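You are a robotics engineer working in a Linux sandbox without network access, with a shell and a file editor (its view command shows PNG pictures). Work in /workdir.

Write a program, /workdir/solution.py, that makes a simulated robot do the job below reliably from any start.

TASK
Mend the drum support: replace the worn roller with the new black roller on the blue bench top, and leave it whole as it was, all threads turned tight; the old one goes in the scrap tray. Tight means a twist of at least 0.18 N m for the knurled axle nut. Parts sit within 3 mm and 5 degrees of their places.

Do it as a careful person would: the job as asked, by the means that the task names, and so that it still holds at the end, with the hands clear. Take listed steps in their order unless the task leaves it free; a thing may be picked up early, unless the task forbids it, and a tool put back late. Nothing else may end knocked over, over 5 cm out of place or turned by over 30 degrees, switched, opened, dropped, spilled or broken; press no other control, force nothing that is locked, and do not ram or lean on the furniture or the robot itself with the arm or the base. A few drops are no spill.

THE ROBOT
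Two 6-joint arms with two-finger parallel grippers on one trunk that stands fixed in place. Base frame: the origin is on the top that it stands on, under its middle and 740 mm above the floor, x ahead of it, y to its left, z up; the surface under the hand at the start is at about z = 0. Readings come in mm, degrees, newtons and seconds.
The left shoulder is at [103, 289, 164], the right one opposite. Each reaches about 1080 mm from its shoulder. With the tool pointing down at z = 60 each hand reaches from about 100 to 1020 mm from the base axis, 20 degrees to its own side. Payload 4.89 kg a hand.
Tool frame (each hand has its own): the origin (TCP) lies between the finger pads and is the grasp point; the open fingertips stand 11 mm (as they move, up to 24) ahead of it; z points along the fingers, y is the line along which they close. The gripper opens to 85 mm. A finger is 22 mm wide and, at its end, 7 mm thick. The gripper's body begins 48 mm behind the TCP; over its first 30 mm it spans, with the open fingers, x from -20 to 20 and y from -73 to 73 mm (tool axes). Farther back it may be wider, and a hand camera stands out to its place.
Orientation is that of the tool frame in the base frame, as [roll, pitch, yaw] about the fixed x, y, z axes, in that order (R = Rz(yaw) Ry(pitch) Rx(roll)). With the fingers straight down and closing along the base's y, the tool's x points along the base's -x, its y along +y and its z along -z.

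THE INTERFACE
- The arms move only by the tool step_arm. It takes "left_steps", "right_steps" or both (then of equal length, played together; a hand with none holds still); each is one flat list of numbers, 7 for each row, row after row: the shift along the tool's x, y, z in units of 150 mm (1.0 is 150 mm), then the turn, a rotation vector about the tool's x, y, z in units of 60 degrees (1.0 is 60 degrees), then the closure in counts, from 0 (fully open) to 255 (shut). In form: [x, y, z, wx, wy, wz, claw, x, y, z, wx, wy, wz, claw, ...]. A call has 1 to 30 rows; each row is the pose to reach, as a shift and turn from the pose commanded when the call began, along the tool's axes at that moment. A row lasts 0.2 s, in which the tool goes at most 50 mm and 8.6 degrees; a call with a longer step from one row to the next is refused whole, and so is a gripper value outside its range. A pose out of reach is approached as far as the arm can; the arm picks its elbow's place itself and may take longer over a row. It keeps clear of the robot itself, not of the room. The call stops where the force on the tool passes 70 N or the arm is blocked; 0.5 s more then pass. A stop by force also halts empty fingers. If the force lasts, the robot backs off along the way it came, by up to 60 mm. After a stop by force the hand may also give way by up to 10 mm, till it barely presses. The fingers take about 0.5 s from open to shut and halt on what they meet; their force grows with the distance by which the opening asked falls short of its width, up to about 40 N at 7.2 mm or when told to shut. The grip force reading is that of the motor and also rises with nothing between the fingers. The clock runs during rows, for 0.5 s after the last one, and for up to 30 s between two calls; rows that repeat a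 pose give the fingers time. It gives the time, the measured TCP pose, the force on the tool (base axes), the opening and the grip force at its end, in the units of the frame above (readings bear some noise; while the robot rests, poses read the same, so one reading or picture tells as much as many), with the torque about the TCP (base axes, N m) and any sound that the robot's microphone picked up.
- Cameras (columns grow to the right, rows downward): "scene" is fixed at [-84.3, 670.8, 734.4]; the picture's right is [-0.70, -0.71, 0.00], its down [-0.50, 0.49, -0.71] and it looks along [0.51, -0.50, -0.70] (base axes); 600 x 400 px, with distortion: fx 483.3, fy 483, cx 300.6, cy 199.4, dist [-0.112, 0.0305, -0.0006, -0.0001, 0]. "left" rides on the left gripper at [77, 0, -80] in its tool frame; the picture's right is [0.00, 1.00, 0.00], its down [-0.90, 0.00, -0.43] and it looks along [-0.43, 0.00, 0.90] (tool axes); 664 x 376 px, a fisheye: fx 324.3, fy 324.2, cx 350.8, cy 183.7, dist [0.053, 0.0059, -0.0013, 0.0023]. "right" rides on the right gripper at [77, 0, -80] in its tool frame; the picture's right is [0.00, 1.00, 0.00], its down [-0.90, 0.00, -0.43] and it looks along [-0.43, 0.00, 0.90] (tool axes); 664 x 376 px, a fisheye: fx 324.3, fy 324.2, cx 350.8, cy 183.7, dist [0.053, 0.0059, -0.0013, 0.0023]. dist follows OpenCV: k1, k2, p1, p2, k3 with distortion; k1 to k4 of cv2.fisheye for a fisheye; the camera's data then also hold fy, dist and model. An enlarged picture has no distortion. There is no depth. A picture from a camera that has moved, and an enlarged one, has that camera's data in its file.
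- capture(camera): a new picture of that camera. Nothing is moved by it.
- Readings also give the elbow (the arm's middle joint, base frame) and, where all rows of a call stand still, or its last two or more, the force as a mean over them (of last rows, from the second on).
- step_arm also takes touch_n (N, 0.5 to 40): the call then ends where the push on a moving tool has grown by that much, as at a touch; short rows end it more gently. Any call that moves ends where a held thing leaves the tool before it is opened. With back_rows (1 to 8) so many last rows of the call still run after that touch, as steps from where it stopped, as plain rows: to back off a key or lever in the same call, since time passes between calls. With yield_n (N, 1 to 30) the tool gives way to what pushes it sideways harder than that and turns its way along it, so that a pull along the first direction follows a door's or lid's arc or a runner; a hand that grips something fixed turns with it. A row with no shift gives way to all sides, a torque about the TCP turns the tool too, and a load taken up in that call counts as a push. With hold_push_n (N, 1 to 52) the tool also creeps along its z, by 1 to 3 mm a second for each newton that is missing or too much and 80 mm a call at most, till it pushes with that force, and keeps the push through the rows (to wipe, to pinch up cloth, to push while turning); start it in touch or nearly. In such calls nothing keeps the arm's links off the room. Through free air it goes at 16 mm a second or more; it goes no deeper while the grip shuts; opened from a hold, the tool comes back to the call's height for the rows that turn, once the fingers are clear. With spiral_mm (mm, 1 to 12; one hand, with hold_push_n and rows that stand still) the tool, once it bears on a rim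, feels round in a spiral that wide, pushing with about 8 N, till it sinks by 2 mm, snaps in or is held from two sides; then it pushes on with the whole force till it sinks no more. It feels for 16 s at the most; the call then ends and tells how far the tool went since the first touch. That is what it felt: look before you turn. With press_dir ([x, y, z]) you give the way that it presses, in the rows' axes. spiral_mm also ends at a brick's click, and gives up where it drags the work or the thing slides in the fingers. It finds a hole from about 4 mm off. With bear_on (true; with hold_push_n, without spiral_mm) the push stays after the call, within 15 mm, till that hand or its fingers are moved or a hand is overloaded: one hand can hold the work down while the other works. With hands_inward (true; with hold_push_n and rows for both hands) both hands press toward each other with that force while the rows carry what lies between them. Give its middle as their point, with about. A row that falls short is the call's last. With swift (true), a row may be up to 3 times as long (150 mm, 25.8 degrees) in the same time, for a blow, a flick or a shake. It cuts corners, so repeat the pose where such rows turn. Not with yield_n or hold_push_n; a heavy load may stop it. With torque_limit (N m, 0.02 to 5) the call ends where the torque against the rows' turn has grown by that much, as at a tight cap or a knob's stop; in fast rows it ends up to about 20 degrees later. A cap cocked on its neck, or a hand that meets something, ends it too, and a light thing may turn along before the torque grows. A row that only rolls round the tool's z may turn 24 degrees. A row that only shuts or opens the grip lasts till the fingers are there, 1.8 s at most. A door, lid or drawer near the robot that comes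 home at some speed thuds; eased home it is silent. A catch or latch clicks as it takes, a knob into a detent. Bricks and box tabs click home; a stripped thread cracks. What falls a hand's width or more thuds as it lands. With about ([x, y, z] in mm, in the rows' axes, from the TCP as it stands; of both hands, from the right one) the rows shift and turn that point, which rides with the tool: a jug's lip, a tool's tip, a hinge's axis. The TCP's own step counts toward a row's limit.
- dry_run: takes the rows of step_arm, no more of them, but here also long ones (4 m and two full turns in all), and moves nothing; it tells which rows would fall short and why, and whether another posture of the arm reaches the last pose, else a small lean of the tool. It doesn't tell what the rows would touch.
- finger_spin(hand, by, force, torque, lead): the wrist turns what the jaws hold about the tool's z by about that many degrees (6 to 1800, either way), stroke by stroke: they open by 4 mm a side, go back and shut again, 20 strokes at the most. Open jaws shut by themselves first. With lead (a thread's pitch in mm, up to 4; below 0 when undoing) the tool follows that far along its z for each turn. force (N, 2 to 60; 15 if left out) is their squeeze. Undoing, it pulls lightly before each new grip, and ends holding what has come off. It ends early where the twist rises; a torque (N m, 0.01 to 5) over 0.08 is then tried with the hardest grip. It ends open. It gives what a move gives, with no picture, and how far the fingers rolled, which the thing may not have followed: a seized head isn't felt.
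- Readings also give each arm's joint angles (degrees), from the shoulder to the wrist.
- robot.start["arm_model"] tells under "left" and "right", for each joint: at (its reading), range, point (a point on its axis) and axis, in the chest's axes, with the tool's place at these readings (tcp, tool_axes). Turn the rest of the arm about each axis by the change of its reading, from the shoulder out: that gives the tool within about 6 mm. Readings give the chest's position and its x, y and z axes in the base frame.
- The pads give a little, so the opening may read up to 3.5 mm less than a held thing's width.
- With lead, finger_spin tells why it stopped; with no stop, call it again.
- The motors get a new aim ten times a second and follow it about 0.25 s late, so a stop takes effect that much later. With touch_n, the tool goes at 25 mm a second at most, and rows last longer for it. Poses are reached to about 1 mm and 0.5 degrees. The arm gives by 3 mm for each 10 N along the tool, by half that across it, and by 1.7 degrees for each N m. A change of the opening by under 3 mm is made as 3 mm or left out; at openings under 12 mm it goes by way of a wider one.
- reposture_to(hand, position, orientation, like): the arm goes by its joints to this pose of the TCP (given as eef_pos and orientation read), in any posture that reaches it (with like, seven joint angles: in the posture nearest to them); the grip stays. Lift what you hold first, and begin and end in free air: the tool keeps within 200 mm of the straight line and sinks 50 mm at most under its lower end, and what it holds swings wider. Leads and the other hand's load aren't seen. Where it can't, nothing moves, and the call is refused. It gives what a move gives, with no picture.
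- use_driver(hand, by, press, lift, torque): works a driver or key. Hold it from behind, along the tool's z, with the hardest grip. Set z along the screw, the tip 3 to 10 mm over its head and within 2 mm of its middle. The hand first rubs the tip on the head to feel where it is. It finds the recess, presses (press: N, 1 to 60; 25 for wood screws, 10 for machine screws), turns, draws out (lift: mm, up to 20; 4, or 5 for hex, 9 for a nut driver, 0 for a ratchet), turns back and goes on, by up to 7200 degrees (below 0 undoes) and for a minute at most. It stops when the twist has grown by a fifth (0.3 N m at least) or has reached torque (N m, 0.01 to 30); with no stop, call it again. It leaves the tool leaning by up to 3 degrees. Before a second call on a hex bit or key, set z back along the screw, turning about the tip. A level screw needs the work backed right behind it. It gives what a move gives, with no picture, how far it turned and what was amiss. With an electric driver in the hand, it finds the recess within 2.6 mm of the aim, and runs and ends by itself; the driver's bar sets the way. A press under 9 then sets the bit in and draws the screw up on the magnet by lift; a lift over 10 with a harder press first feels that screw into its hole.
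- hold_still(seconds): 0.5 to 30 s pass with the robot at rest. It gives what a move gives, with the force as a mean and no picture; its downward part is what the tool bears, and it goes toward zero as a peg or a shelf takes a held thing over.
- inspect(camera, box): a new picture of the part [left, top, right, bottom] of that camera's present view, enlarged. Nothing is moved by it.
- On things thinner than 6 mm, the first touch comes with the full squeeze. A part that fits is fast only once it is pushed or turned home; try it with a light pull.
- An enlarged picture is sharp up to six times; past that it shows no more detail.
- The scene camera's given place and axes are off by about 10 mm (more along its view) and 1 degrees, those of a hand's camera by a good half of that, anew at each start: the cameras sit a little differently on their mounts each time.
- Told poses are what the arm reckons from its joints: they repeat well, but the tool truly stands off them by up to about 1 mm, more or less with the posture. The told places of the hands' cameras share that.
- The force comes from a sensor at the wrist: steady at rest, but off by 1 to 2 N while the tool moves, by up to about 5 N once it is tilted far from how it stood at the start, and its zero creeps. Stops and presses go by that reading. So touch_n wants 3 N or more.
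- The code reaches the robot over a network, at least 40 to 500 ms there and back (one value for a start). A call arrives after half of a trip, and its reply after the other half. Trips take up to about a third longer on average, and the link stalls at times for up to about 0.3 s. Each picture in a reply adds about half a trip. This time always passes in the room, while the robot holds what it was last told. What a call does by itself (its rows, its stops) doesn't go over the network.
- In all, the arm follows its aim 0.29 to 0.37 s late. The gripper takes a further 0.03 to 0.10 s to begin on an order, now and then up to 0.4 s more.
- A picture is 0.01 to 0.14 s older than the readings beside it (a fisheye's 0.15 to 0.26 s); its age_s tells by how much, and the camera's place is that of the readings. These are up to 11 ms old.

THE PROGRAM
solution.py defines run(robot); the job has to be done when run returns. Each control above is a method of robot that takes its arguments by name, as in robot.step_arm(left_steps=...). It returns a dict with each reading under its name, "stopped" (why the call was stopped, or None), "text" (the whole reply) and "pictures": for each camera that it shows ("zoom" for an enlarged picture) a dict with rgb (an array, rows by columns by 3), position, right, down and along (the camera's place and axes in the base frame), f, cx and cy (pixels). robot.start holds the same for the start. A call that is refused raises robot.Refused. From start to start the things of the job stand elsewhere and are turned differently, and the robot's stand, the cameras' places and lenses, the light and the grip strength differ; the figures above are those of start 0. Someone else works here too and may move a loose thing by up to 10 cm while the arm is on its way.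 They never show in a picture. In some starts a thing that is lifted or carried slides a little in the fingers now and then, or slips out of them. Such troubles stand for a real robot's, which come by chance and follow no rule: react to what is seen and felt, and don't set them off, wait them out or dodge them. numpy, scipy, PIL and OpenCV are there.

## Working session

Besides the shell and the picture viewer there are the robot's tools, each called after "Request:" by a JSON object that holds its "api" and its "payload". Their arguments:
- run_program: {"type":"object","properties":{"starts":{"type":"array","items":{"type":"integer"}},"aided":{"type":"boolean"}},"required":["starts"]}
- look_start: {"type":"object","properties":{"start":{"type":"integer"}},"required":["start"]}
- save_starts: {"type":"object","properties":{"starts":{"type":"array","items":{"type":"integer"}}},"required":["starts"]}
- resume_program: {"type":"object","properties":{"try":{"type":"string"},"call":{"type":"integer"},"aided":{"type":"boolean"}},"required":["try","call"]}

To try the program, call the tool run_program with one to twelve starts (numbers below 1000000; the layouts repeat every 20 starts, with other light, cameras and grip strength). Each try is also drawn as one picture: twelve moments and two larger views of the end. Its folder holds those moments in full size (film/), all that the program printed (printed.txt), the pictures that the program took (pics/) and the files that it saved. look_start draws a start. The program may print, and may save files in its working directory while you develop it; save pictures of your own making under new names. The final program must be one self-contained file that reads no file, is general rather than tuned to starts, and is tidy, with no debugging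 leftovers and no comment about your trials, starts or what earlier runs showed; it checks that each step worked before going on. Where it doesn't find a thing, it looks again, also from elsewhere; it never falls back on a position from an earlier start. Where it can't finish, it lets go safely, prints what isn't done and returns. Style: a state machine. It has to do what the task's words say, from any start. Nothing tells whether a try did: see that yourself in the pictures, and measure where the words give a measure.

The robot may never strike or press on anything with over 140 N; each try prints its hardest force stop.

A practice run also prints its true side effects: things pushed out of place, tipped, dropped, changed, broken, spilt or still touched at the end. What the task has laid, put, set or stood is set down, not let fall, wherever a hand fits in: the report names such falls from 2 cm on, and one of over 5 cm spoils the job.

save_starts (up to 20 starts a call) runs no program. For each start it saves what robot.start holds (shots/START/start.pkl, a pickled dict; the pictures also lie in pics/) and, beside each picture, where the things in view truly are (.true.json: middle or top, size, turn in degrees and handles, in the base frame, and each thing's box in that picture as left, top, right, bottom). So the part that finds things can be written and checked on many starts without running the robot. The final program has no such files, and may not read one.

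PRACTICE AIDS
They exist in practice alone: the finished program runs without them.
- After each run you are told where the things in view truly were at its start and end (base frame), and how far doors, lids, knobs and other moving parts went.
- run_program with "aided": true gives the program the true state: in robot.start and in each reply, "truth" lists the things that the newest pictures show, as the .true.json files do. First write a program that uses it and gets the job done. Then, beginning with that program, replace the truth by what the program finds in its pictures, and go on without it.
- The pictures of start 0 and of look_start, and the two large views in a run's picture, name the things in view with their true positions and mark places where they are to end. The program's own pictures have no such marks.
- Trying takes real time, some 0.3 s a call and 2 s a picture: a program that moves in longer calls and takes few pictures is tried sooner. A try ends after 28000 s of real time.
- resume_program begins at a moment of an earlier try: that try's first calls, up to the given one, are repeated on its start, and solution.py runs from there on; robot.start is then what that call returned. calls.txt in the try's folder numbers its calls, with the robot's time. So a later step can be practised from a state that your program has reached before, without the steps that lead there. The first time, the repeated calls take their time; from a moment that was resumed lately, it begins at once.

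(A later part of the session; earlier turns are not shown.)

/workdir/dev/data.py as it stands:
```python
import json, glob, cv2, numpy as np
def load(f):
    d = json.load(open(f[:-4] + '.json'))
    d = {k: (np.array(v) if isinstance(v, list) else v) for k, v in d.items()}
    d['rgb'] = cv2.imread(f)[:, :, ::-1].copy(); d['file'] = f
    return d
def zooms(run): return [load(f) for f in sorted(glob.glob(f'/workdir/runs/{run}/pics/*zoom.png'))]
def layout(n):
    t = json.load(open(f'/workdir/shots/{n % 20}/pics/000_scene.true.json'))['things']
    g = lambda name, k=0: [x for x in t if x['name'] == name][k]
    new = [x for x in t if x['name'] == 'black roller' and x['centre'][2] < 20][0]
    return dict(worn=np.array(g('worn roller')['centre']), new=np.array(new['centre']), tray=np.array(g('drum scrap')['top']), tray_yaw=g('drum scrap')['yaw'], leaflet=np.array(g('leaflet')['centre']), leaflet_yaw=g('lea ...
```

View /workdir/tmp/m.png

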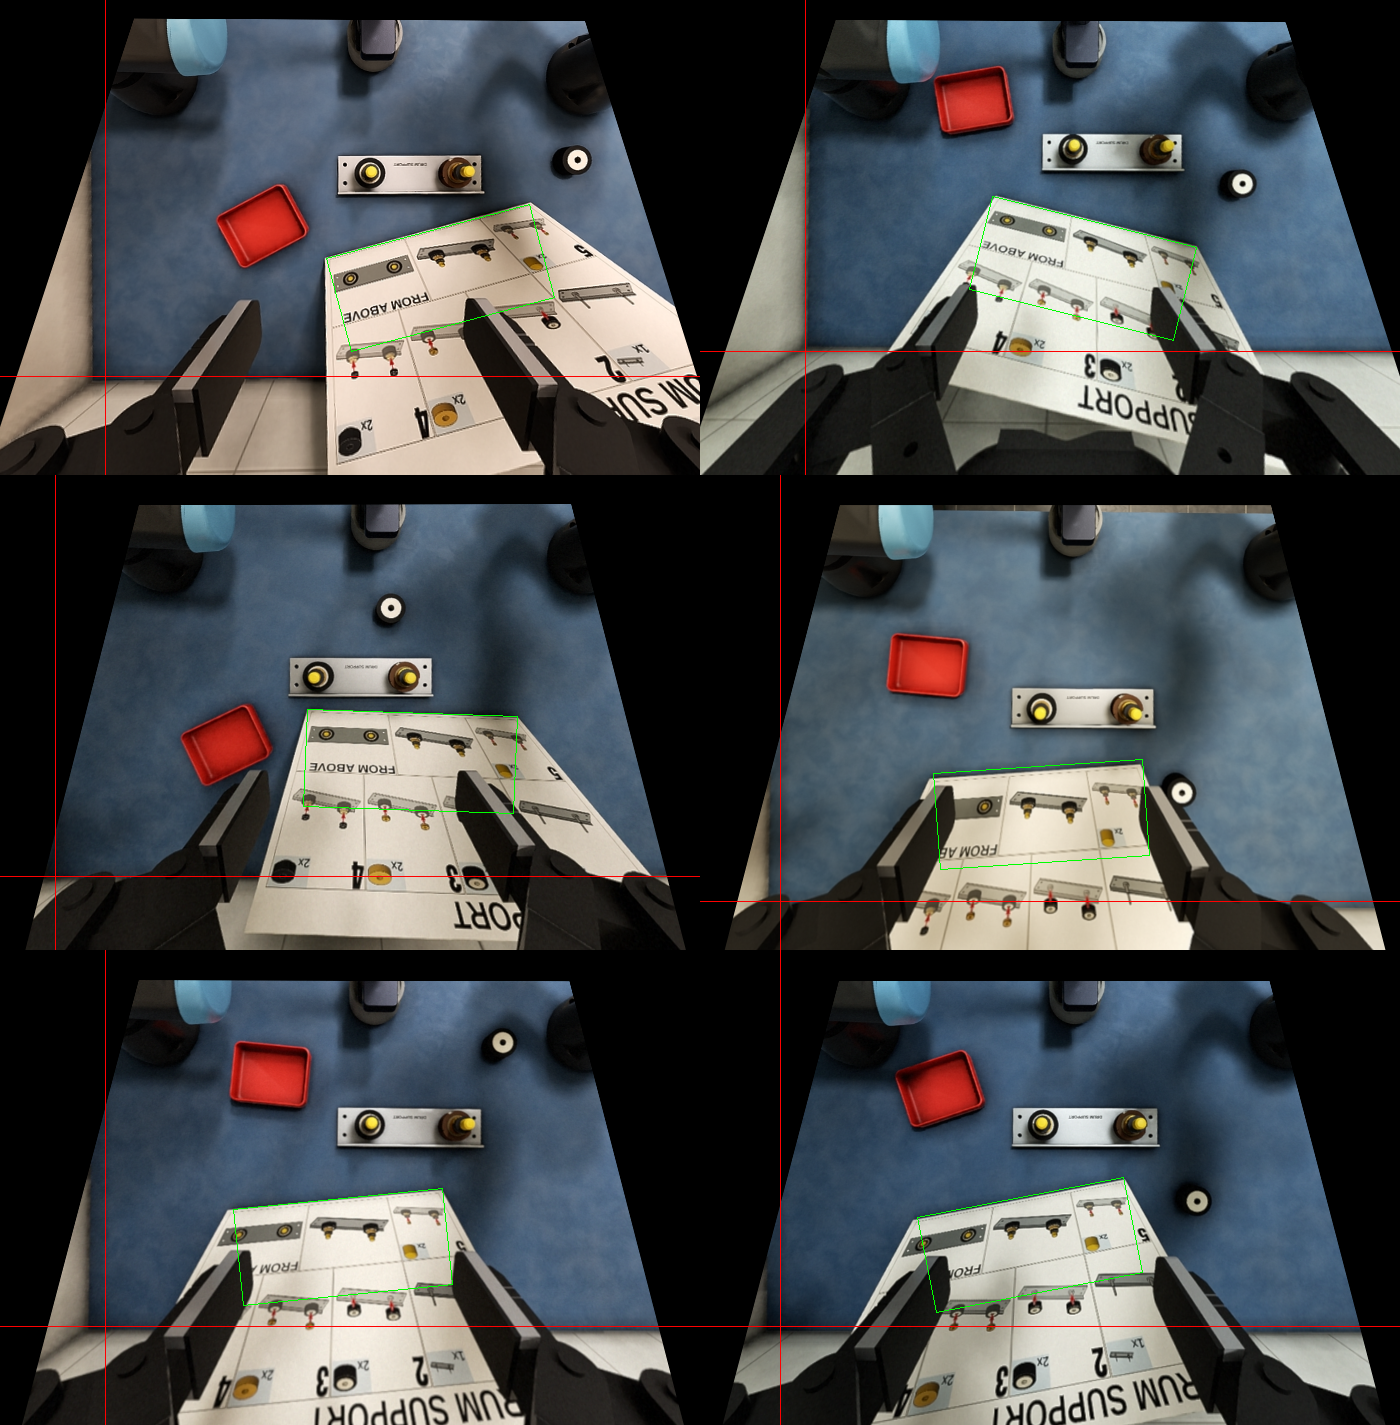

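View /workdir/tmp/m2.png

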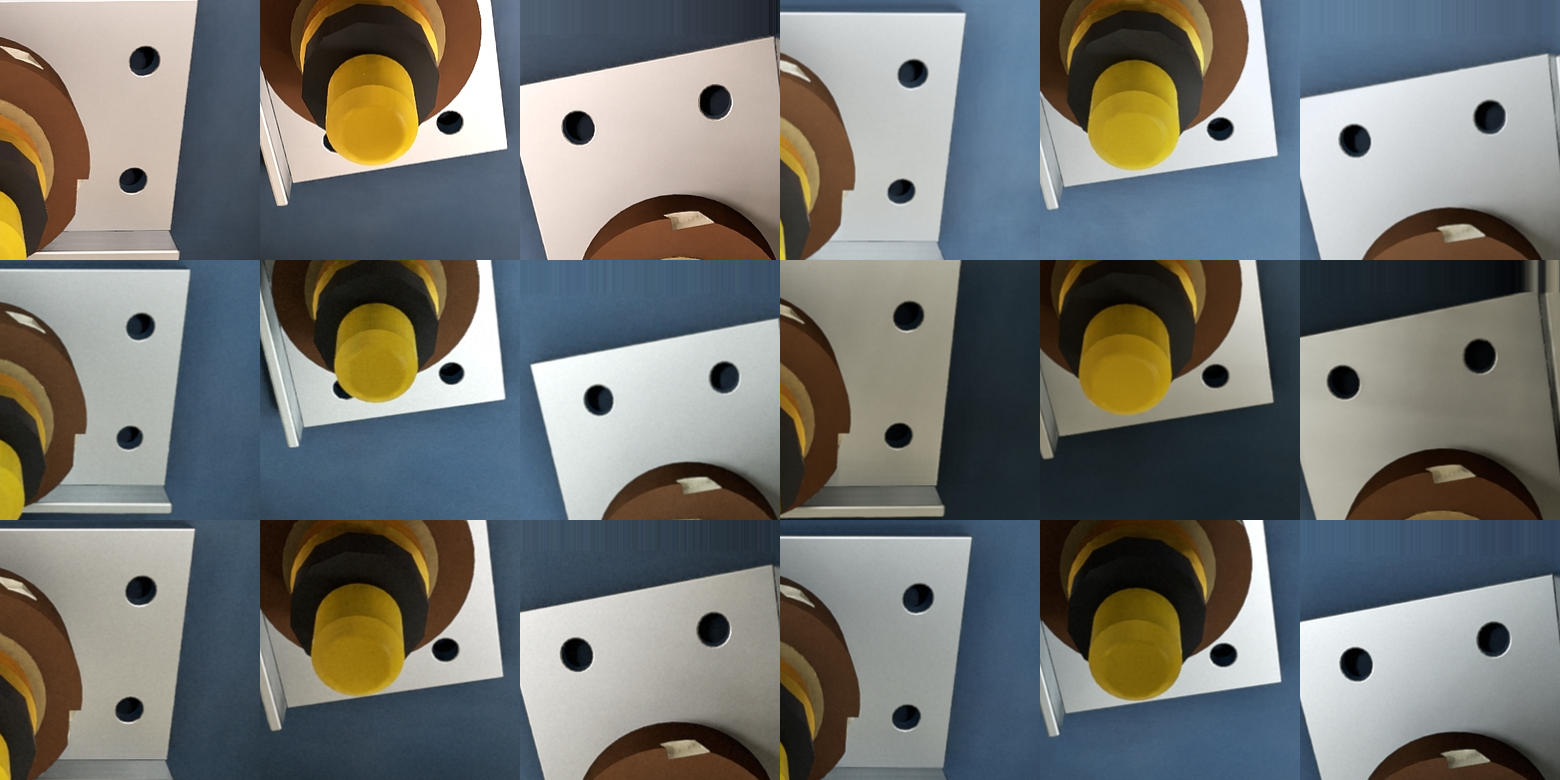

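```bash
cd /workdir/dev; cat > p1_vision.py <<'EOF'
# ---------------------------------------------------------------- geometry

UP = np.array([0.0, 0.0, 1.0])


def spin(degrees):
    """Rotation about the vertical."""
    c, s = math.cos(math.radians(degrees)), math.sin(math.radians(degrees))
    return np.array([[c, -s, 0], [s, c, 0], [0, 0, 1.0]])


def lean(degrees):
    """Rotation about y: it tips the vertical toward +x."""
    c, s = math.cos(math.radians(degrees)), math.sin(math.radians(degrees))
    return np.array([[c, 0, s], [0, 1.0, 0], [-s, 0, c]])


def turn(vector):
    """Rotation from a rotation vector in degrees."""
    return cv2.Rodrigues(np.radians(np.asarray(vector, float)))[0]


def at(place, z):
    return np.array([place[0], place[1], z], float)


def apart(a, b):
    """Distance on the bench."""
    return math.hypot(a[0] - b[0], a[1] - b[1])


def heading(vector):
    return math.degrees(math.atan2(vector[1], vector[0]))


def wrap(degrees):
    return (degrees + 180) % 360 - 180


def circle(radius, z, count, middle=(0, 0)):
    """Points and tangents of a level circle."""
    a = (np.arange(count) + 0.5) * 2 * np.pi / count
    points = np.c_[middle[0] + radius * np.cos(a), middle[1] + radius * np.sin(a), np.full(count, z)]
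    return points, np.c_[-np.sin(a), np.cos(a), np.zeros(count)]


def segment(a, b, count):
    """Points and tangents of a straight edge."""
    a, b = np.array(a, float), np.array(b, float)
    return np.linspace(a, b, count), np.tile((b - a) / np.linalg.norm(b - a), (count, 1))


def joined(curves):
    return np.vstack([c[0] for c in curves]), np.vstack([c[1] for c in curves])


# ---------------------------------------------------------------- the things of the job

class Part:
    """A turned part, described about its middle with its axis along z."""

    def __init__(self, name, radius, height, seat, bore, hub=None, chamfer=None):
        self.name, self.radius, self.height = name, radius, height
        self.seat = seat            # height of its middle when it sits on the axle
        self.bore, self.hub, self.chamfer = bore, hub, chamfer

    def outline(self, eye):
        """The edges that show from eye, which is given in the part's own axes."""
        r, h = self.radius, self.height / 2
        profile = [(0, -h), (r, -h), (r, h), (0, h)]
        if self.chamfer:
            profile[2:3] = [(r, h - self.chamfer[1]), (r - self.chamfer[0], h)]
        curves = []
        for before, (radius, z), after in zip(profile, profile[1:], profile[2:]):
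            points, tangents = circle(radius, z, 72)
            outward = np.sum((eye - points)[:, :2] * points[:, :2], 1) / radius
            faces = [outward * (b[1] - a[1]) - (eye[2] - z) * (b[0] - a[0]) > 0
                     for a, b in ((before, (radius, z)), ((radius, z), after))]
            seen = faces[0] ^ faces[1] if self.chamfer and z > 0 else faces[0] | faces[1]
            curves.append((points[seen], tangents[seen]))
        distance = math.hypot(eye[0], eye[1])
        if distance > 1.05 * r:
            count = 2 + int(11 * self.height / r * distance / np.linalg.norm(eye))
            for side in (-1, 1):
                a = math.atan2(eye[1], eye[0]) + side * math.acos(r / distance)
                foot = (r * math.cos(a), r * math.sin(a))
                curves.append(segment(at(foot, -h), at(foot, profile[2][1]), count))
        if abs(eye[2]) > h + 0.15 * distance:
            face = math.copysign(h, eye[2])
            if face < 0 or not self.chamfer:
                curves.append(circle(self.bore, face, 36))
            if self.hub:
                curves.append(circle(self.hub, face, 96))
        return joined(curves)


CAP = Part('fluff cap', 9.0, 17.0, 79.4, 4.1, chamfer=(1.7, 2.5))
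NUT = Part('knurled nut', 14.83, 15.0, 59.9, 4.3)
RING = Part('keeper ring', 16.0, 9.0, 48.0, 4.3)
WORN = Part('worn roller', 28.0, 26.0, 29.0, 6.3, hub=19.0)
NEW = Part('new roller', 28.0, 26.0, 29.0, 6.3, hub=19.0)


class Plate:
    """The bracket's plate about the worn roller's axle: y toward the near end, x toward the flange."""
    SPAN, END, HALF, TOP = 160.0, 60.0, 35.0, 4.0
    HOLE_X, HOLE_Y, HOLE_R = 20.0, 46.0, 4.2

    def outline(self, eye):
        holes = [circle(self.HOLE_R, self.TOP, 28, (x, self.HOLE_Y)) for x in (-self.HOLE_X, self.HOLE_X)]
        front = segment((-self.HALF, -70, self.TOP), (-self.HALF, self.END - 2, self.TOP), 40)
        end = segment((2 - self.HALF, self.END, self.TOP), (self.HALF - 6, self.END, self.TOP), 24)
        return joined(holes + [front, end])


# ---------------------------------------------------------------- pictures

class View:
    """An undistorted picture with its camera; mount is the camera's shift and turn from where it is told to be."""

    def __init__(self, picture, mount):
        self.rgb = cv2.GaussianBlur(picture['rgb'].astype(np.float32), (0, 0), 0.8)
        self.lens = np.array([[picture['f'], 0, picture['cx']], [0, picture['f'], picture['cy']], [0, 0, 1.0]])
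        self.told_eye = np.array(picture['position'], float)
        self.told_axes = np.array([picture['right'], picture['down'], picture['along']], float).T
        self.eye, self.axes = self.mounted(mount)

    def mounted(self, mount):
        return self.told_eye + self.told_axes @ mount[:3], self.told_axes @ turn(mount[3:])

    def sight(self, place, axes, mount=None):
        """The projection and the camera's place in the frame of a thing at place."""
        eye, own = (self.eye, self.axes) if mount is None else self.mounted(mount)
        return self.lens @ own.T @ axes, axes.T @ (eye - place)

    def pixel(self, points):
        return project((self.lens @ self.axes.T, self.eye), points)

    def onto(self, pixels, z):
        """Where the rays through pixels meet the level z."""
        pixels = np.asarray(pixels, float)
        rays = np.concatenate([pixels, np.ones(pixels.shape[:-1] + (1,))], -1) @ (self.axes @ np.linalg.inv(self.lens)).T
        return self.eye + rays * ((z - self.eye[2]) / np.minimum(rays[..., 2:], -1e-3))

    def colours(self, points):
        return sample(self.rgb, self.pixel(points))

    @cached_property
    def grain(self):
        """The way that edges run, as a doubled angle: two maps that vanish where there is no edge."""
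        soft = cv2.GaussianBlur(self.rgb, (0, 0), 1.7)
        gx, gy = cv2.Sobel(soft, -1, 1, 0, scale=0.125), cv2.Sobel(soft, -1, 0, 1, scale=0.125)
        xx, yy, xy = (gx * gx).sum(2), (gy * gy).sum(2), (gx * gy).sum(2)
        total = xx + yy + (0.035 * (soft.mean(2) + 25)) ** 2
        return (xx - yy) / total, 2 * xy / total


def project(sight, points):
    q = (np.asarray(points, float) - sight[1]) @ sight[0].T
    return q[..., :2] / np.maximum(q[..., 2:], 1e-3)


def sample(image, pixels):
    """Bilinear values at pixels, zero outside the picture."""
    flat = np.clip(pixels.reshape(-1, 2), -9, 9999).astype(np.float32)
    grid = np.resize(flat, (len(flat) // 1000 + 1, 1000, 2))
    values = cv2.remap(image, grid, None, cv2.INTER_LINEAR).reshape((-1,) + image.shape[2:])
    return values[:len(flat)].reshape(pixels.shape[:-1] + image.shape[2:])


def drawn(shape, sight):
    """A shape's edge points with their pixels and normals in the picture."""
    points, tangents = shape.outline(sight[1])
    pixels = project(sight, points)
    along = project(sight, points + 0.05 * tangents) - pixels
    along /= np.linalg.norm(along, axis=1, keepdims=True) + 1e-9
    return points, pixels, along[:, ::-1] * (1, -1)


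def best_shift(view, shape, sight, reach):
    """The shift in pixels, within reach, that lays a shape's outline best on the picture's edges, and its score."""
    _, pixels, normals = drawn(shape, sight)
    keep = slice(None, None, 1 + len(pixels) // 140)
    pixels, (nx, ny) = pixels[keep], normals[keep].T
    steps = 2.0 * np.arange(-(reach // 2), reach // 2 + 1)
    shifts = np.stack(np.meshgrid(steps, steps), -1).reshape(-1, 2)
    trial = pixels[None] + shifts[:, None]
    scores = (sample(view.grain[0], trial) @ (nx * nx - ny * ny) + sample(view.grain[1], trial) @ (2 * nx * ny))
    return shifts[scores.argmax()], scores.max() / len(pixels)


def edges_near(view, pixels, normals, reach):
    """The strongest edge along each normal: its offset in pixels and a weight from 0 to 1."""
    offsets = np.arange(-reach - 1.5, reach + 1.6, 0.5)
    lines = pixels[:, None] + offsets[None, :, None] * normals[:, None]
    inside = ((lines > 1) & (lines < np.array(view.rgb.shape[1::-1]) - 2)).all((1, 2))
    rgb = sample(view.rgb, lines)
    slope = np.linalg.norm(rgb[:, 4:] - rgb[:, :-4], axis=2) / 2
    contrast = slope / (rgb[:, 2:-2].mean(2) + 25)
    peak = (slope[:, 1:-1] >= slope[:, :-2]) & (slope[:, 1:-1] > slope[:, 2:])
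    merit = peak * np.sqrt(contrast[:, 1:-1]) * np.exp(-0.5 * (offsets[3:-3] / reach) ** 2)
    row, k = np.arange(len(pixels)), merit.argmax(1) + 1
    a, b, c = slope[row, k - 1], slope[row, k], slope[row, k + 1]
    offset = offsets[k + 2] + 0.5 * np.clip((a - c) / np.minimum(2 * (a - 2 * b + c), -1e-6), -0.5, 0.5)
    return offset, np.clip((contrast[row, k] - 0.04) / 0.08, 0, 1) * inside * peak[row, k - 1]


def fit(start, spread, items, sights, shifts=None, reaches=(7, 4, 3, 2.5)):
    """Adjust parameters until the outlines lie on the pictures' edges.

    items holds (view, shape) pairs and sights(parameters) their projections; spread says how far each parameter
    may be from start; shifts are first guesses in pixels. Returns the parameters and, for each item, the share of
    its outline that was found.
    """
    start, spread = np.array(start, float), np.array(spread, float)
    x = start.copy()
    for stage, reach in enumerate(((0,) if shifts is not None else ()) + tuple(reaches)):
        marks = []
        for k, ((view, shape), sight) in enumerate(zip(items, sights(x))):
            points, pixels, normals = drawn(shape, sight)
            offset, weight = edges_near(view, pixels, normals, reach) if reach else (normals @ shifts[k], 0 * pixels[:, 0] + 1)
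            marks.append((points, normals, np.sum(pixels * normals, 1) + offset, weight))
        weight = np.concatenate([m[3] for m in marks])

        def misfit(y):
            return np.concatenate([np.sum(project(s, m[0]) * m[1], 1) - m[2] for s, m in zip(sights(y), marks)])

        for _ in range(4):
            r = misfit(x)
            slopes = np.array([misfit(x + 0.01 * d) - r for d in np.eye(len(x))]).T / 0.01
            w = weight / (1 + (r / (0.4 * reach)) ** 2) ** 2 if reach else 0.1 * weight
            x -= np.linalg.solve(slopes.T * w @ slopes + np.diag(4 / spread ** 2), slopes.T * w @ r + 4 * (x - start) / spread ** 2)
    found = (np.abs(misfit(x)) < 2) * np.minimum(1, 3 * weight)
    return x, [part.mean() for part in np.split(found, np.cumsum([len(m[0]) for m in marks])[:-1])]
EOF
cat > head.py <<'EOF'
import math
from functools import cached_property

import cv2
import numpy as np
from scipy.spatial.transform import Rotation
EOF
cat > t_geo.py <<'EOF'
exec(open('head.py').read()); exec(open('p1_vision.py').read())
from data import *
np.set_printoptions(precision=2, suppress=True, linewidth=200)
runs=['011_start1','011_start7','011_start12','011_start16']+['012_start%d'%i for i in (2,23,24,25,26,33,34,39)]
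PL=Plate()
def calib(run):
    L=layout(int(run.split('start')[1]))
    views=[View(p,np.zeros(6)) for p in zooms(run)[2:6]]
    items=[(v,s) for v in views for s in (PL,CAP)]
    def sights(x): return [v.sight(at(x[6:8],0 if s is PL else CAP.seat),spin(x[8]),x[:6]) for v,s in items]
    x0=np.r_[np.zeros(6),L['worn'][:2],0]
    sh=[best_shift(v,s,g,60) for (v,s),g in zip(items,sights(x0))]
    x,q=fit(x0,[6,6,6,1,1,1,15,15,5],items,sights,[s[0] for s in sh],(10,7,4,3,2.5))
    return x,q,items,sights,sh,L
if __name__=='__main__':
  cal={}
  for run in runs:
    x,q,items,sights,sh,L=calib(run); cal[run]=(x,items,sights)
    print(run,x[:6],x[6:8]-L['worn'][:2],round(x[8],2),np.array(q),np.array([s[1] for s in sh]))
  # joint geometry adjustment
  from scipy.optimize import least_squares
  names=[(PL,'END'),(PL,'HALF'),(PL,'TOP'),(PL,'HOLE_X'),(PL,'HOLE_Y'),(PL,'HOLE_R'),(CAP,'radius'),(CAP,'seat'),(CAP,'c0'),(CAP,'c1'),(CAP,'height')]
  def setg(g):
    for (o,n),v in zip(names,g):
        if n=='c0': o.chamfer=(v,o.chamfer[1])
        elif n=='c1': o.chamfer=(o.chamfer[0],v)
        else: setattr(o,n,v)
  g=np.array([PL.END,PL.HALF,PL.TOP,PL.HOLE_X,PL.HOLE_Y,PL.HOLE_R,9,CAP.seat,*CAP.chamfer,17.])
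  for it,reach in enumerate((10,10,7,5,4,3,3,3)):
    H=np.diag([.01,.01,.01,.01,.01,.01,1e4,1e4,.1,.1,1e3]); b=np.zeros(len(g)); blocks=[]; rs=[]
    for run,(x,items,sights) in cal.items():
        setg(g); marks=[]
        for (v,s),sg in zip(items,sights(x)):
            P,px,n=drawn(s,sg); o,w=edges_near(v,px,n,reach); marks.append((px+o[:,None]*n,n,w))
        def mis(x,g):
            setg(g); out=[]
            for (v,s),sg,m in zip(items,sights(x),marks):
                px=drawn(s,sg)[1]
                if len(px)!=len(m[0]): px=px[np.argmin(np.linalg.norm(px[None]-m[0][:,None],axis=2),1)]
                out.append(np.sum((px-m[0])*m[1],1))
            return np.concatenate(out)
        r=mis(x,g); w=np.concatenate([m[2] for m in marks])/(1+(r/(0.4*reach))**2)**2
        Jx=np.array([mis(x+1e-4*d,g)-r for d in np.eye(9)]).T/1e-4; Jg=np.array([mis(x,g+1e-4*d)-r for d in np.eye(len(g))]).T/1e-4
        ok=(np.abs(Jx).max(1)<200)&(np.abs(Jg).max(1)<200); w=w*ok
        A=Jx.T*w@Jx+np.eye(9)*.05; B=Jx.T*w@Jg; Ai=np.linalg.inv(A)
        H+=Jg.T*w@Jg-B.T@Ai@B; b+=Jg.T*w@r-B.T@Ai@(Jx.T*w@r); blocks.append((x,Ai,B,Jx.T*w@r)); rs.append(np.sqrt((w*r*r).sum()/w.sum()))
    dg=-np.linalg.solve(H,b); g=g+dg
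    for x,Ai,B,c in blocks: x-=Ai@(c+B@dg)
    print(g,np.mean(rs))
  setg(g)
  for run,(x,items,sights) in cal.items(): print(run,x[:6],x[6:8]-layout(int(run.split('start')[1]))['worn'][:2],round(x[8],2))
  ims=[]
  x,items,sights=cal['012_start25']
  for (v,s),sg in zip(items,sights(x)):
      if s is PL: ims.append(v.rgb[:,:,::-1].astype('u1').copy())
      for p in drawn(s,sg)[1]: cv2.circle(ims[-1],tuple(np.round(p*16).astype(int)),12,(0,255,0),-1,cv2.LINE_AA,4)
  cv2.imwrite('../tmp/m.png',np.hstack(ims[1:3]))
EOF
time python3 t_geo.py
```

```text
011_start1 [-1.6   3.55  4.06  0.19  0.27  0.27] [-0.15  0.28] -0.11 [0.71 1.   0.4  1.   0.48 1.   0.42 0.98] [0.88 0.97 0.84 0.96 0.66 0.93 0.77 0.92]
011_start7 [ 2.88  5.23  3.87  1.49 -0.25 -0.24] [-0.09 -0.36] -0.35 [0.48 0.68 0.7  1.   0.61 1.   0.43 1.  ] [0.84 0.98 0.77 0.95 0.63 0.93 0.74 0.93]
011_start12 [ -0.42   9.61 -11.03   1.37  -0.64  -0.25] [-0.26  0.07] -0.41 [0.62 0.62 0.7  1.   0.64 1.   0.57 1.  ] [0.67 0.98 0.56 0.64 0.64 0.61 0.52 0.56]
011_start16 [ 3.83  4.82  3.94  0.05  0.06 -0.08] [-0.09  0.1 ] 0.39 [0.67 1.   0.12 1.   0.38 1.   0.33 0.99] [0.89 0.98 0.83 0.95 0.7  0.92 0.78 0.92]
012_start2 [ 1.37  9.84 11.45  0.03 -0.14 -0.21] [-0.25 -0.66] 0.11 [0.71 1.   0.43 1.   0.38 1.   0.27 0.98] [0.75 0.96 0.65 0.8  0.55 0.72 0.57 0.76]
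012_start23 [-3.48  3.34 -2.61  0.66  0.1   0.12] [0.14 0.17] -0.54 [0.72 1.   0.34 1.   0.4  1.   0.53 1.  ] [0.72 0.98 0.68 0.95 0.62 0.86 0.66 0.86]
012_start24 [ 3.43 -0.03 -2.42  0.44 -0.47 -0.36] [ 0.7  -0.22] 0.31 [0.7  1.   0.3  1.   0.43 1.   0.46 1.  ] [0.74 0.98 0.69 0.98 0.73 0.93 0.64 0.9 ]
012_start25 [ 2.17  0.51  5.1  -0.04 -0.35 -0.33] [0.05 0.12] 0.05 [0.72 1.   0.37 1.   0.44 0.99 0.36 0.99] [0.81 0.97 0.82 0.96 0.65 0.91 0.76 0.91]
012_start26 [ 0.27 -0.08  7.1   0.07 -0.19 -0.12] [0.27 0.37] 0.27 [0.72 0.99 0.31 1.   0.47 1.   0.44 0.97] [0.85 0.97 0.82 0.9  0.66 0.88 0.76 0.88]
012_start33 [ 4.09 -2.99 -6.54  0.93  0.01 -0.1 ] [-0.4   0.71] -0.46 [0.7  1.   0.51 1.   0.45 1.   0.4  0.99] [0.62 0.96 0.58 0.98 0.7  0.86 0.58 0.85]
012_start34 [ 2.48  0.17  5.15  0.34 -0.43 -0.25] [ 0.24 -0.6 ] -0.32 [0.73 0.99 0.4  1.   0.45 0.99 0.42 0.97] [0.82 0.97 0.77 0.94 0.63 0.93 0.75 0.91]
012_start39 [0.39 2.6  4.43 0.62 0.19 0.15] [-0.17 -0.35] -0.78 [0.68 0.94 0.16 1.   0.49 1.   0.37 1.  ] [0.77 0.98 0.74 0.97 0.57 0.92 0.75 0.91]
[60.01 34.94  6.46 18.83 46.61  3.89  9.04 79.4   1.95  2.8  17.  ] 1.3901243250203237
[59.97 34.96  7.61 18.12 47.11  4.09  9.06 79.4   1.95  2.86 17.  ] 1.0143880433083206
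[59.97 34.96  7.69 18.08 47.16  4.16  9.07 79.4   2.03  2.91 17.  ] 0.4858873884928043
[59.97 34.97  7.7  18.08 47.17  4.16  9.07 79.4   2.03  2.95 17.  ] 0.38396160221929754
[59.98 34.97  7.7  18.07 47.17  4.16  9.07 79.4   2.02  2.97 17.  ] 0.34731935062896113
[59.98 34.97  7.71 18.07 47.17  4.16  9.07 79.4   1.98  2.99 17.  ] 0.3168915407226565
[59.98 34.97  7.7  18.07 47.18  4.16  9.07 79.4   1.96  3.   17.  ] 0.31379245571186004
[59.99 34.97  7.7  18.08 47.18  4.16  9.07 79.4   1.94  3.01 17.  ] 0.312334939092806
011_start1 [-1.28  2.81  4.35 -0.02  0.2   1.13] [-0.18  0.32] -0.69
011_start7 [ 1.8   2.07  2.22  0.39  0.13 -0.48] [-0.1  -0.44] 0.09
011_start12 [ 16.43   7.84 -12.13   0.36  -6.06  11.58] [-0.19 -0.02] -13.33
011_start16 [14.83  5.41  4.56 -0.17 -3.77  8.12] [-0.06  0.14] -8.67
012_start2 [10.98  9.79 11.25 -0.25 -3.74  7.89] [-0.21 -0.57] -8.65
012_start23 [ 2.37  2.22 -3.    0.29 -1.77  4.44] [0.16 0.13] -4.87
012_start24 [-13.51  -0.11  -2.11   0.06   4.85 -11.27] [0.86 0.01] 12.51
012_start25 [-6.9  -0.25  5.09 -0.38  2.68 -6.17] [0.12 0.17] 6.74
012_start26 [-18.36   0.95   7.91  -0.27   6.07 -12.8 ] [0.35 0.53] 14.53
012_start33 [ 1.91 -3.78 -6.07  0.7   0.69 -1.05] [-0.45  0.76] 0.88
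012_start34 [ 9.99  0.03  5.67  0.13 -2.85  5.54] [ 0.2 -0.6] -6.37
012_start39 [19.54  4.36  5.52  0.38 -6.26 14.32] [-0.06 -0.44] -16.3
real	0m11.423s
user	0m9.538s
sys	0m0.698s
```

```bash
cd /workdir; ls; ls dev runs shots | head -120; cat dev/head.py; cat dev/p1_vision.py
```

```text
dev
pics
runs
shots
solution.py
start0
tmp
dev:
base.py
data.py
e1.py
e10.py
e11.py
e2.py
e3.py
e4.py
e5.py
e6.py
e7.py
e8.py
e9.py
head.py
mont.py
p1_vision.py
t_geo.py

runs:
002_start0
003_start0
004_start0
005_start1
006_start0
007_start0
008_start0
009_start0
010_start0
011_start1
011_start12
011_start16
011_start7
012_start2
012_start23
012_start24
012_start25
012_start26
012_start33
012_start34
012_start39

shots:
0
1
10
11
12
13
14
15
16
17
18
19
2
3
4
5
6
7
8
9
import math
from functools import cached_property

import cv2
import numpy as np
from scipy.spatial.transform import Rotation
# ---------------------------------------------------------------- geometry

UP = np.array([0.0, 0.0, 1.0])


def spin(degrees):
    """Rotation about the vertical."""
    c, s = math.cos(math.radians(degrees)), math.sin(math.radians(degrees))
    return np.array([[c, -s, 0], [s, c, 0], [0, 0, 1.0]])


def lean(degrees):
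    """Rotation about y: it tips the vertical toward +x."""
    c, s = math.cos(math.radians(degrees)), math.sin(math.radians(degrees))
    return np.array([[c, 0, s], [0, 1.0, 0], [-s, 0, c]])


def turn(vector):
    """Rotation from a rotation vector in degrees."""
    return cv2.Rodrigues(np.radians(np.asarray(vector, float)))[0]


def at(place, z):
    return np.array([place[0], place[1], z], float)


def apart(a, b):
    """Distance on the bench."""
    return math.hypot(a[0] - b[0], a[1] - b[1])


def heading(vector):
    return math.degrees(math.atan2(vector[1], vector[0]))


def wrap(degrees):
    return (degrees + 180) % 360 - 180


def circle(radius, z, count, middle=(0, 0)):
    """Points and tangents of a level circle."""
    a = (np.arange(count) + 0.5) * 2 * np.pi / count
    points = np.c_[middle[0] + radius * np.cos(a), middle[1] + radius * np.sin(a), np.full(count, z)]
    return points, np.c_[-np.sin(a), np.cos(a), np.zeros(count)]


def segment(a, b, count):
    """Points and tangents of a straight edge."""
    a, b = np.array(a, float), np.array(b, float)
    return np.linspace(a, b, count), np.tile((b - a) / np.linalg.norm(b - a), (count, 1))


def joined(curves):
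    return np.vstack([c[0] for c in curves]), np.vstack([c[1] for c in curves])


# ---------------------------------------------------------------- the things of the job

class Part:
    """A turned part, described about its middle with its axis along z."""

    def __init__(self, name, radius, height, seat, bore, hub=None, chamfer=None):
        self.name, self.radius, self.height = name, radius, height
        self.seat = seat            # height of its middle when it sits on the axle
        self.bore, self.hub, self.chamfer = bore, hub, chamfer

    def outline(self, eye):
        """The edges that show from eye, which is given in the part's own axes."""
        r, h = self.radius, self.height / 2
        profile = [(0, -h), (r, -h), (r, h), (0, h)]
        if self.chamfer:
            profile[2:3] = [(r, h - self.chamfer[1]), (r - self.chamfer[0], h)]
        curves = []
        for before, (radius, z), after in zip(profile, profile[1:], profile[2:]):
            points, tangents = circle(radius, z, 72)
            outward = np.sum((eye - points)[:, :2] * points[:, :2], 1) / radius
            faces = [outward * (b[1] - a[1]) - (eye[2] - z) * (b[0] - a[0]) > 0
                     for a, b in ((before, (radius, z)), ((radius, z), after))]
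            seen = faces[0] ^ faces[1] if self.chamfer and z > 0 else faces[0] | faces[1]
            curves.append((points[seen], tangents[seen]))
        distance = math.hypot(eye[0], eye[1])
        if distance > 1.05 * r:
            count = 2 + int(11 * self.height / r * distance / np.linalg.norm(eye))
            for side in (-1, 1):
                a = math.atan2(eye[1], eye[0]) + side * math.acos(r / distance)
                foot = (r * math.cos(a), r * math.sin(a))
                curves.append(segment(at(foot, -h), at(foot, profile[2][1]), count))
        if abs(eye[2]) > h + 0.15 * distance:
            face = math.copysign(h, eye[2])
            if face < 0 or not self.chamfer:
                curves.append(circle(self.bore, face, 36))
            if self.hub:
                curves.append(circle(self.hub, face, 96))
        return joined(curves)


CAP = Part('fluff cap', 9.0, 17.0, 79.4, 4.1, chamfer=(1.7, 2.5))
NUT = Part('knurled nut', 14.83, 15.0, 59.9, 4.3)
RING = Part('keeper ring', 16.0, 9.0, 48.0, 4.3)
WORN = Part('worn roller', 28.0, 26.0, 29.0, 6.3, hub=19.0)
NEW = Part('new roller', 28.0, 26.0, 29.0, 6.3, hub=19.0)


class Plate:
    """The bracket's plate about the worn roller's axle: y toward the near end, x toward the flange."""
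    SPAN, END, HALF, TOP = 160.0, 60.0, 35.0, 4.0
    HOLE_X, HOLE_Y, HOLE_R = 20.0, 46.0, 4.2

    def outline(self, eye):
        holes = [circle(self.HOLE_R, self.TOP, 28, (x, self.HOLE_Y)) for x in (-self.HOLE_X, self.HOLE_X)]
        front = segment((-self.HALF, -70, self.TOP), (-self.HALF, self.END - 2, self.TOP), 40)
        end = segment((2 - self.HALF, self.END, self.TOP), (self.HALF - 6, self.END, self.TOP), 24)
        return joined(holes + [front, end])


# ---------------------------------------------------------------- pictures

class View:
    """An undistorted picture with its camera; mount is the camera's shift and turn from where it is told to be."""

    def __init__(self, picture, mount):
        self.rgb = cv2.GaussianBlur(picture['rgb'].astype(np.float32), (0, 0), 0.8)
        self.lens = np.array([[picture['f'], 0, picture['cx']], [0, picture['f'], picture['cy']], [0, 0, 1.0]])
        self.told_eye = np.array(picture['position'], float)
        self.told_axes = np.array([picture['right'], picture['down'], picture['along']], float).T
        self.eye, self.axes = self.mounted(mount)

    def mounted(self, mount):
        return self.told_eye + self.told_axes @ mount[:3], self.told_axes @ turn(mount[3:])

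    def sight(self, place, axes, mount=None):
        """The projection and the camera's place in the frame of a thing at place."""
        eye, own = (self.eye, self.axes) if mount is None else self.mounted(mount)
        return self.lens @ own.T @ axes, axes.T @ (eye - place)

    def pixel(self, points):
        return project((self.lens @ self.axes.T, self.eye), points)

    def onto(self, pixels, z):
        """Where the rays through pixels meet the level z."""
        pixels = np.asarray(pixels, float)
        rays = np.concatenate([pixels, np.ones(pixels.shape[:-1] + (1,))], -1) @ (self.axes @ np.linalg.inv(self.lens)).T
        return self.eye + rays * ((z - self.eye[2]) / np.minimum(rays[..., 2:], -1e-3))

    def colours(self, points):
        return sample(self.rgb, self.pixel(points))

    @cached_property
    def grain(self):
        """The way that edges run, as a doubled angle: two maps that vanish where there is no edge."""
        soft = cv2.GaussianBlur(self.rgb, (0, 0), 1.7)
        gx, gy = cv2.Sobel(soft, -1, 1, 0, scale=0.125), cv2.Sobel(soft, -1, 0, 1, scale=0.125)
        xx, yy, xy = (gx * gx).sum(2), (gy * gy).sum(2), (gx * gy).sum(2)
        total = xx + yy + (0.035 * (soft.mean(2) + 25)) ** 2
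        return (xx - yy) / total, 2 * xy / total


def project(sight, points):
    q = (np.asarray(points, float) - sight[1]) @ sight[0].T
    return q[..., :2] / np.maximum(q[..., 2:], 1e-3)


def sample(image, pixels):
    """Bilinear values at pixels, zero outside the picture."""
    flat = np.clip(pixels.reshape(-1, 2), -9, 9999).astype(np.float32)
    grid = np.resize(flat, (len(flat) // 1000 + 1, 1000, 2))
    values = cv2.remap(image, grid, None, cv2.INTER_LINEAR).reshape((-1,) + image.shape[2:])
    return values[:len(flat)].reshape(pixels.shape[:-1] + image.shape[2:])


def drawn(shape, sight):
    """A shape's edge points with their pixels and normals in the picture."""
    points, tangents = shape.outline(sight[1])
    pixels = project(sight, points)
    along = project(sight, points + 0.05 * tangents) - pixels
    along /= np.linalg.norm(along, axis=1, keepdims=True) + 1e-9
    return points, pixels, along[:, ::-1] * (1, -1)


def best_shift(view, shape, sight, reach):
    """The shift in pixels, within reach, that lays a shape's outline best on the picture's edges, and its score."""
    _, pixels, normals = drawn(shape, sight)
    keep = slice(None, None, 1 + len(pixels) // 140)
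    pixels, (nx, ny) = pixels[keep], normals[keep].T
    steps = 2.0 * np.arange(-(reach // 2), reach // 2 + 1)
    shifts = np.stack(np.meshgrid(steps, steps), -1).reshape(-1, 2)
    trial = pixels[None] + shifts[:, None]
    scores = (sample(view.grain[0], trial) @ (nx * nx - ny * ny) + sample(view.grain[1], trial) @ (2 * nx * ny))
    return shifts[scores.argmax()], scores.max() / len(pixels)


def edges_near(view, pixels, normals, reach):
    """The strongest edge along each normal: its offset in pixels and a weight from 0 to 1."""
    offsets = np.arange(-reach - 1.5, reach + 1.6, 0.5)
    lines = pixels[:, None] + offsets[None, :, None] * normals[:, None]
    inside = ((lines > 1) & (lines < np.array(view.rgb.shape[1::-1]) - 2)).all((1, 2))
    rgb = sample(view.rgb, lines)
    slope = np.linalg.norm(rgb[:, 4:] - rgb[:, :-4], axis=2) / 2
    contrast = slope / (rgb[:, 2:-2].mean(2) + 25)
    peak = (slope[:, 1:-1] >= slope[:, :-2]) & (slope[:, 1:-1] > slope[:, 2:])
    merit = peak * np.sqrt(contrast[:, 1:-1]) * np.exp(-0.5 * (offsets[3:-3] / reach) ** 2)
    row, k = np.arange(len(pixels)), merit.argmax(1) + 1
    a, b, c = slope[row, k - 1], slope[row, k], slope[row, k + 1]
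    offset = offsets[k + 2] + 0.5 * np.clip((a - c) / np.minimum(2 * (a - 2 * b + c), -1e-6), -0.5, 0.5)
    return offset, np.clip((contrast[row, k] - 0.04) / 0.08, 0, 1) * inside * peak[row, k - 1]


def fit(start, spread, items, sights, shifts=None, reaches=(7, 4, 3, 2.5)):
    """Adjust parameters until the outlines lie on the pictures' edges.

    items holds (view, shape) pairs and sights(parameters) their projections; spread says how far each parameter
    may be from start; shifts are first guesses in pixels. Returns the parameters and, for each item, the share of
    its outline that was found.
    """
    start, spread = np.array(start, float), np.array(spread, float)
    x = start.copy()
    for stage, reach in enumerate(((0,) if shifts is not None else ()) + tuple(reaches)):
        marks = []
        for k, ((view, shape), sight) in enumerate(zip(items, sights(x))):
            points, pixels, normals = drawn(shape, sight)
            offset, weight = edges_near(view, pixels, normals, reach) if reach else (normals @ shifts[k], 0 * pixels[:, 0] + 1)
            marks.append((points, normals, np.sum(pixels * normals, 1) + offset, weight))
        weight = np.concatenate([m[3] for m in marks])

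        def misfit(y):
            return np.concatenate([np.sum(project(s, m[0]) * m[1], 1) - m[2] for s, m in zip(sights(y), marks)])

        for _ in range(4):
            r = misfit(x)
            slopes = np.array([misfit(x + 0.01 * d) - r for d in np.eye(len(x))]).T / 0.01
            w = weight / (1 + (r / (0.4 * reach)) ** 2) ** 2 if reach else 0.1 * weight
            x -= np.linalg.solve(slopes.T * w @ slopes + np.diag(4 / spread ** 2), slopes.T * w @ r + 4 * (x - start) / spread ** 2)
    found = (np.abs(misfit(x)) < 2) * np.minimum(1, 3 * weight)
    return x, [part.mean() for part in np.split(found, np.cumsum([len(m[0]) for m in marks])[:-1])]
```

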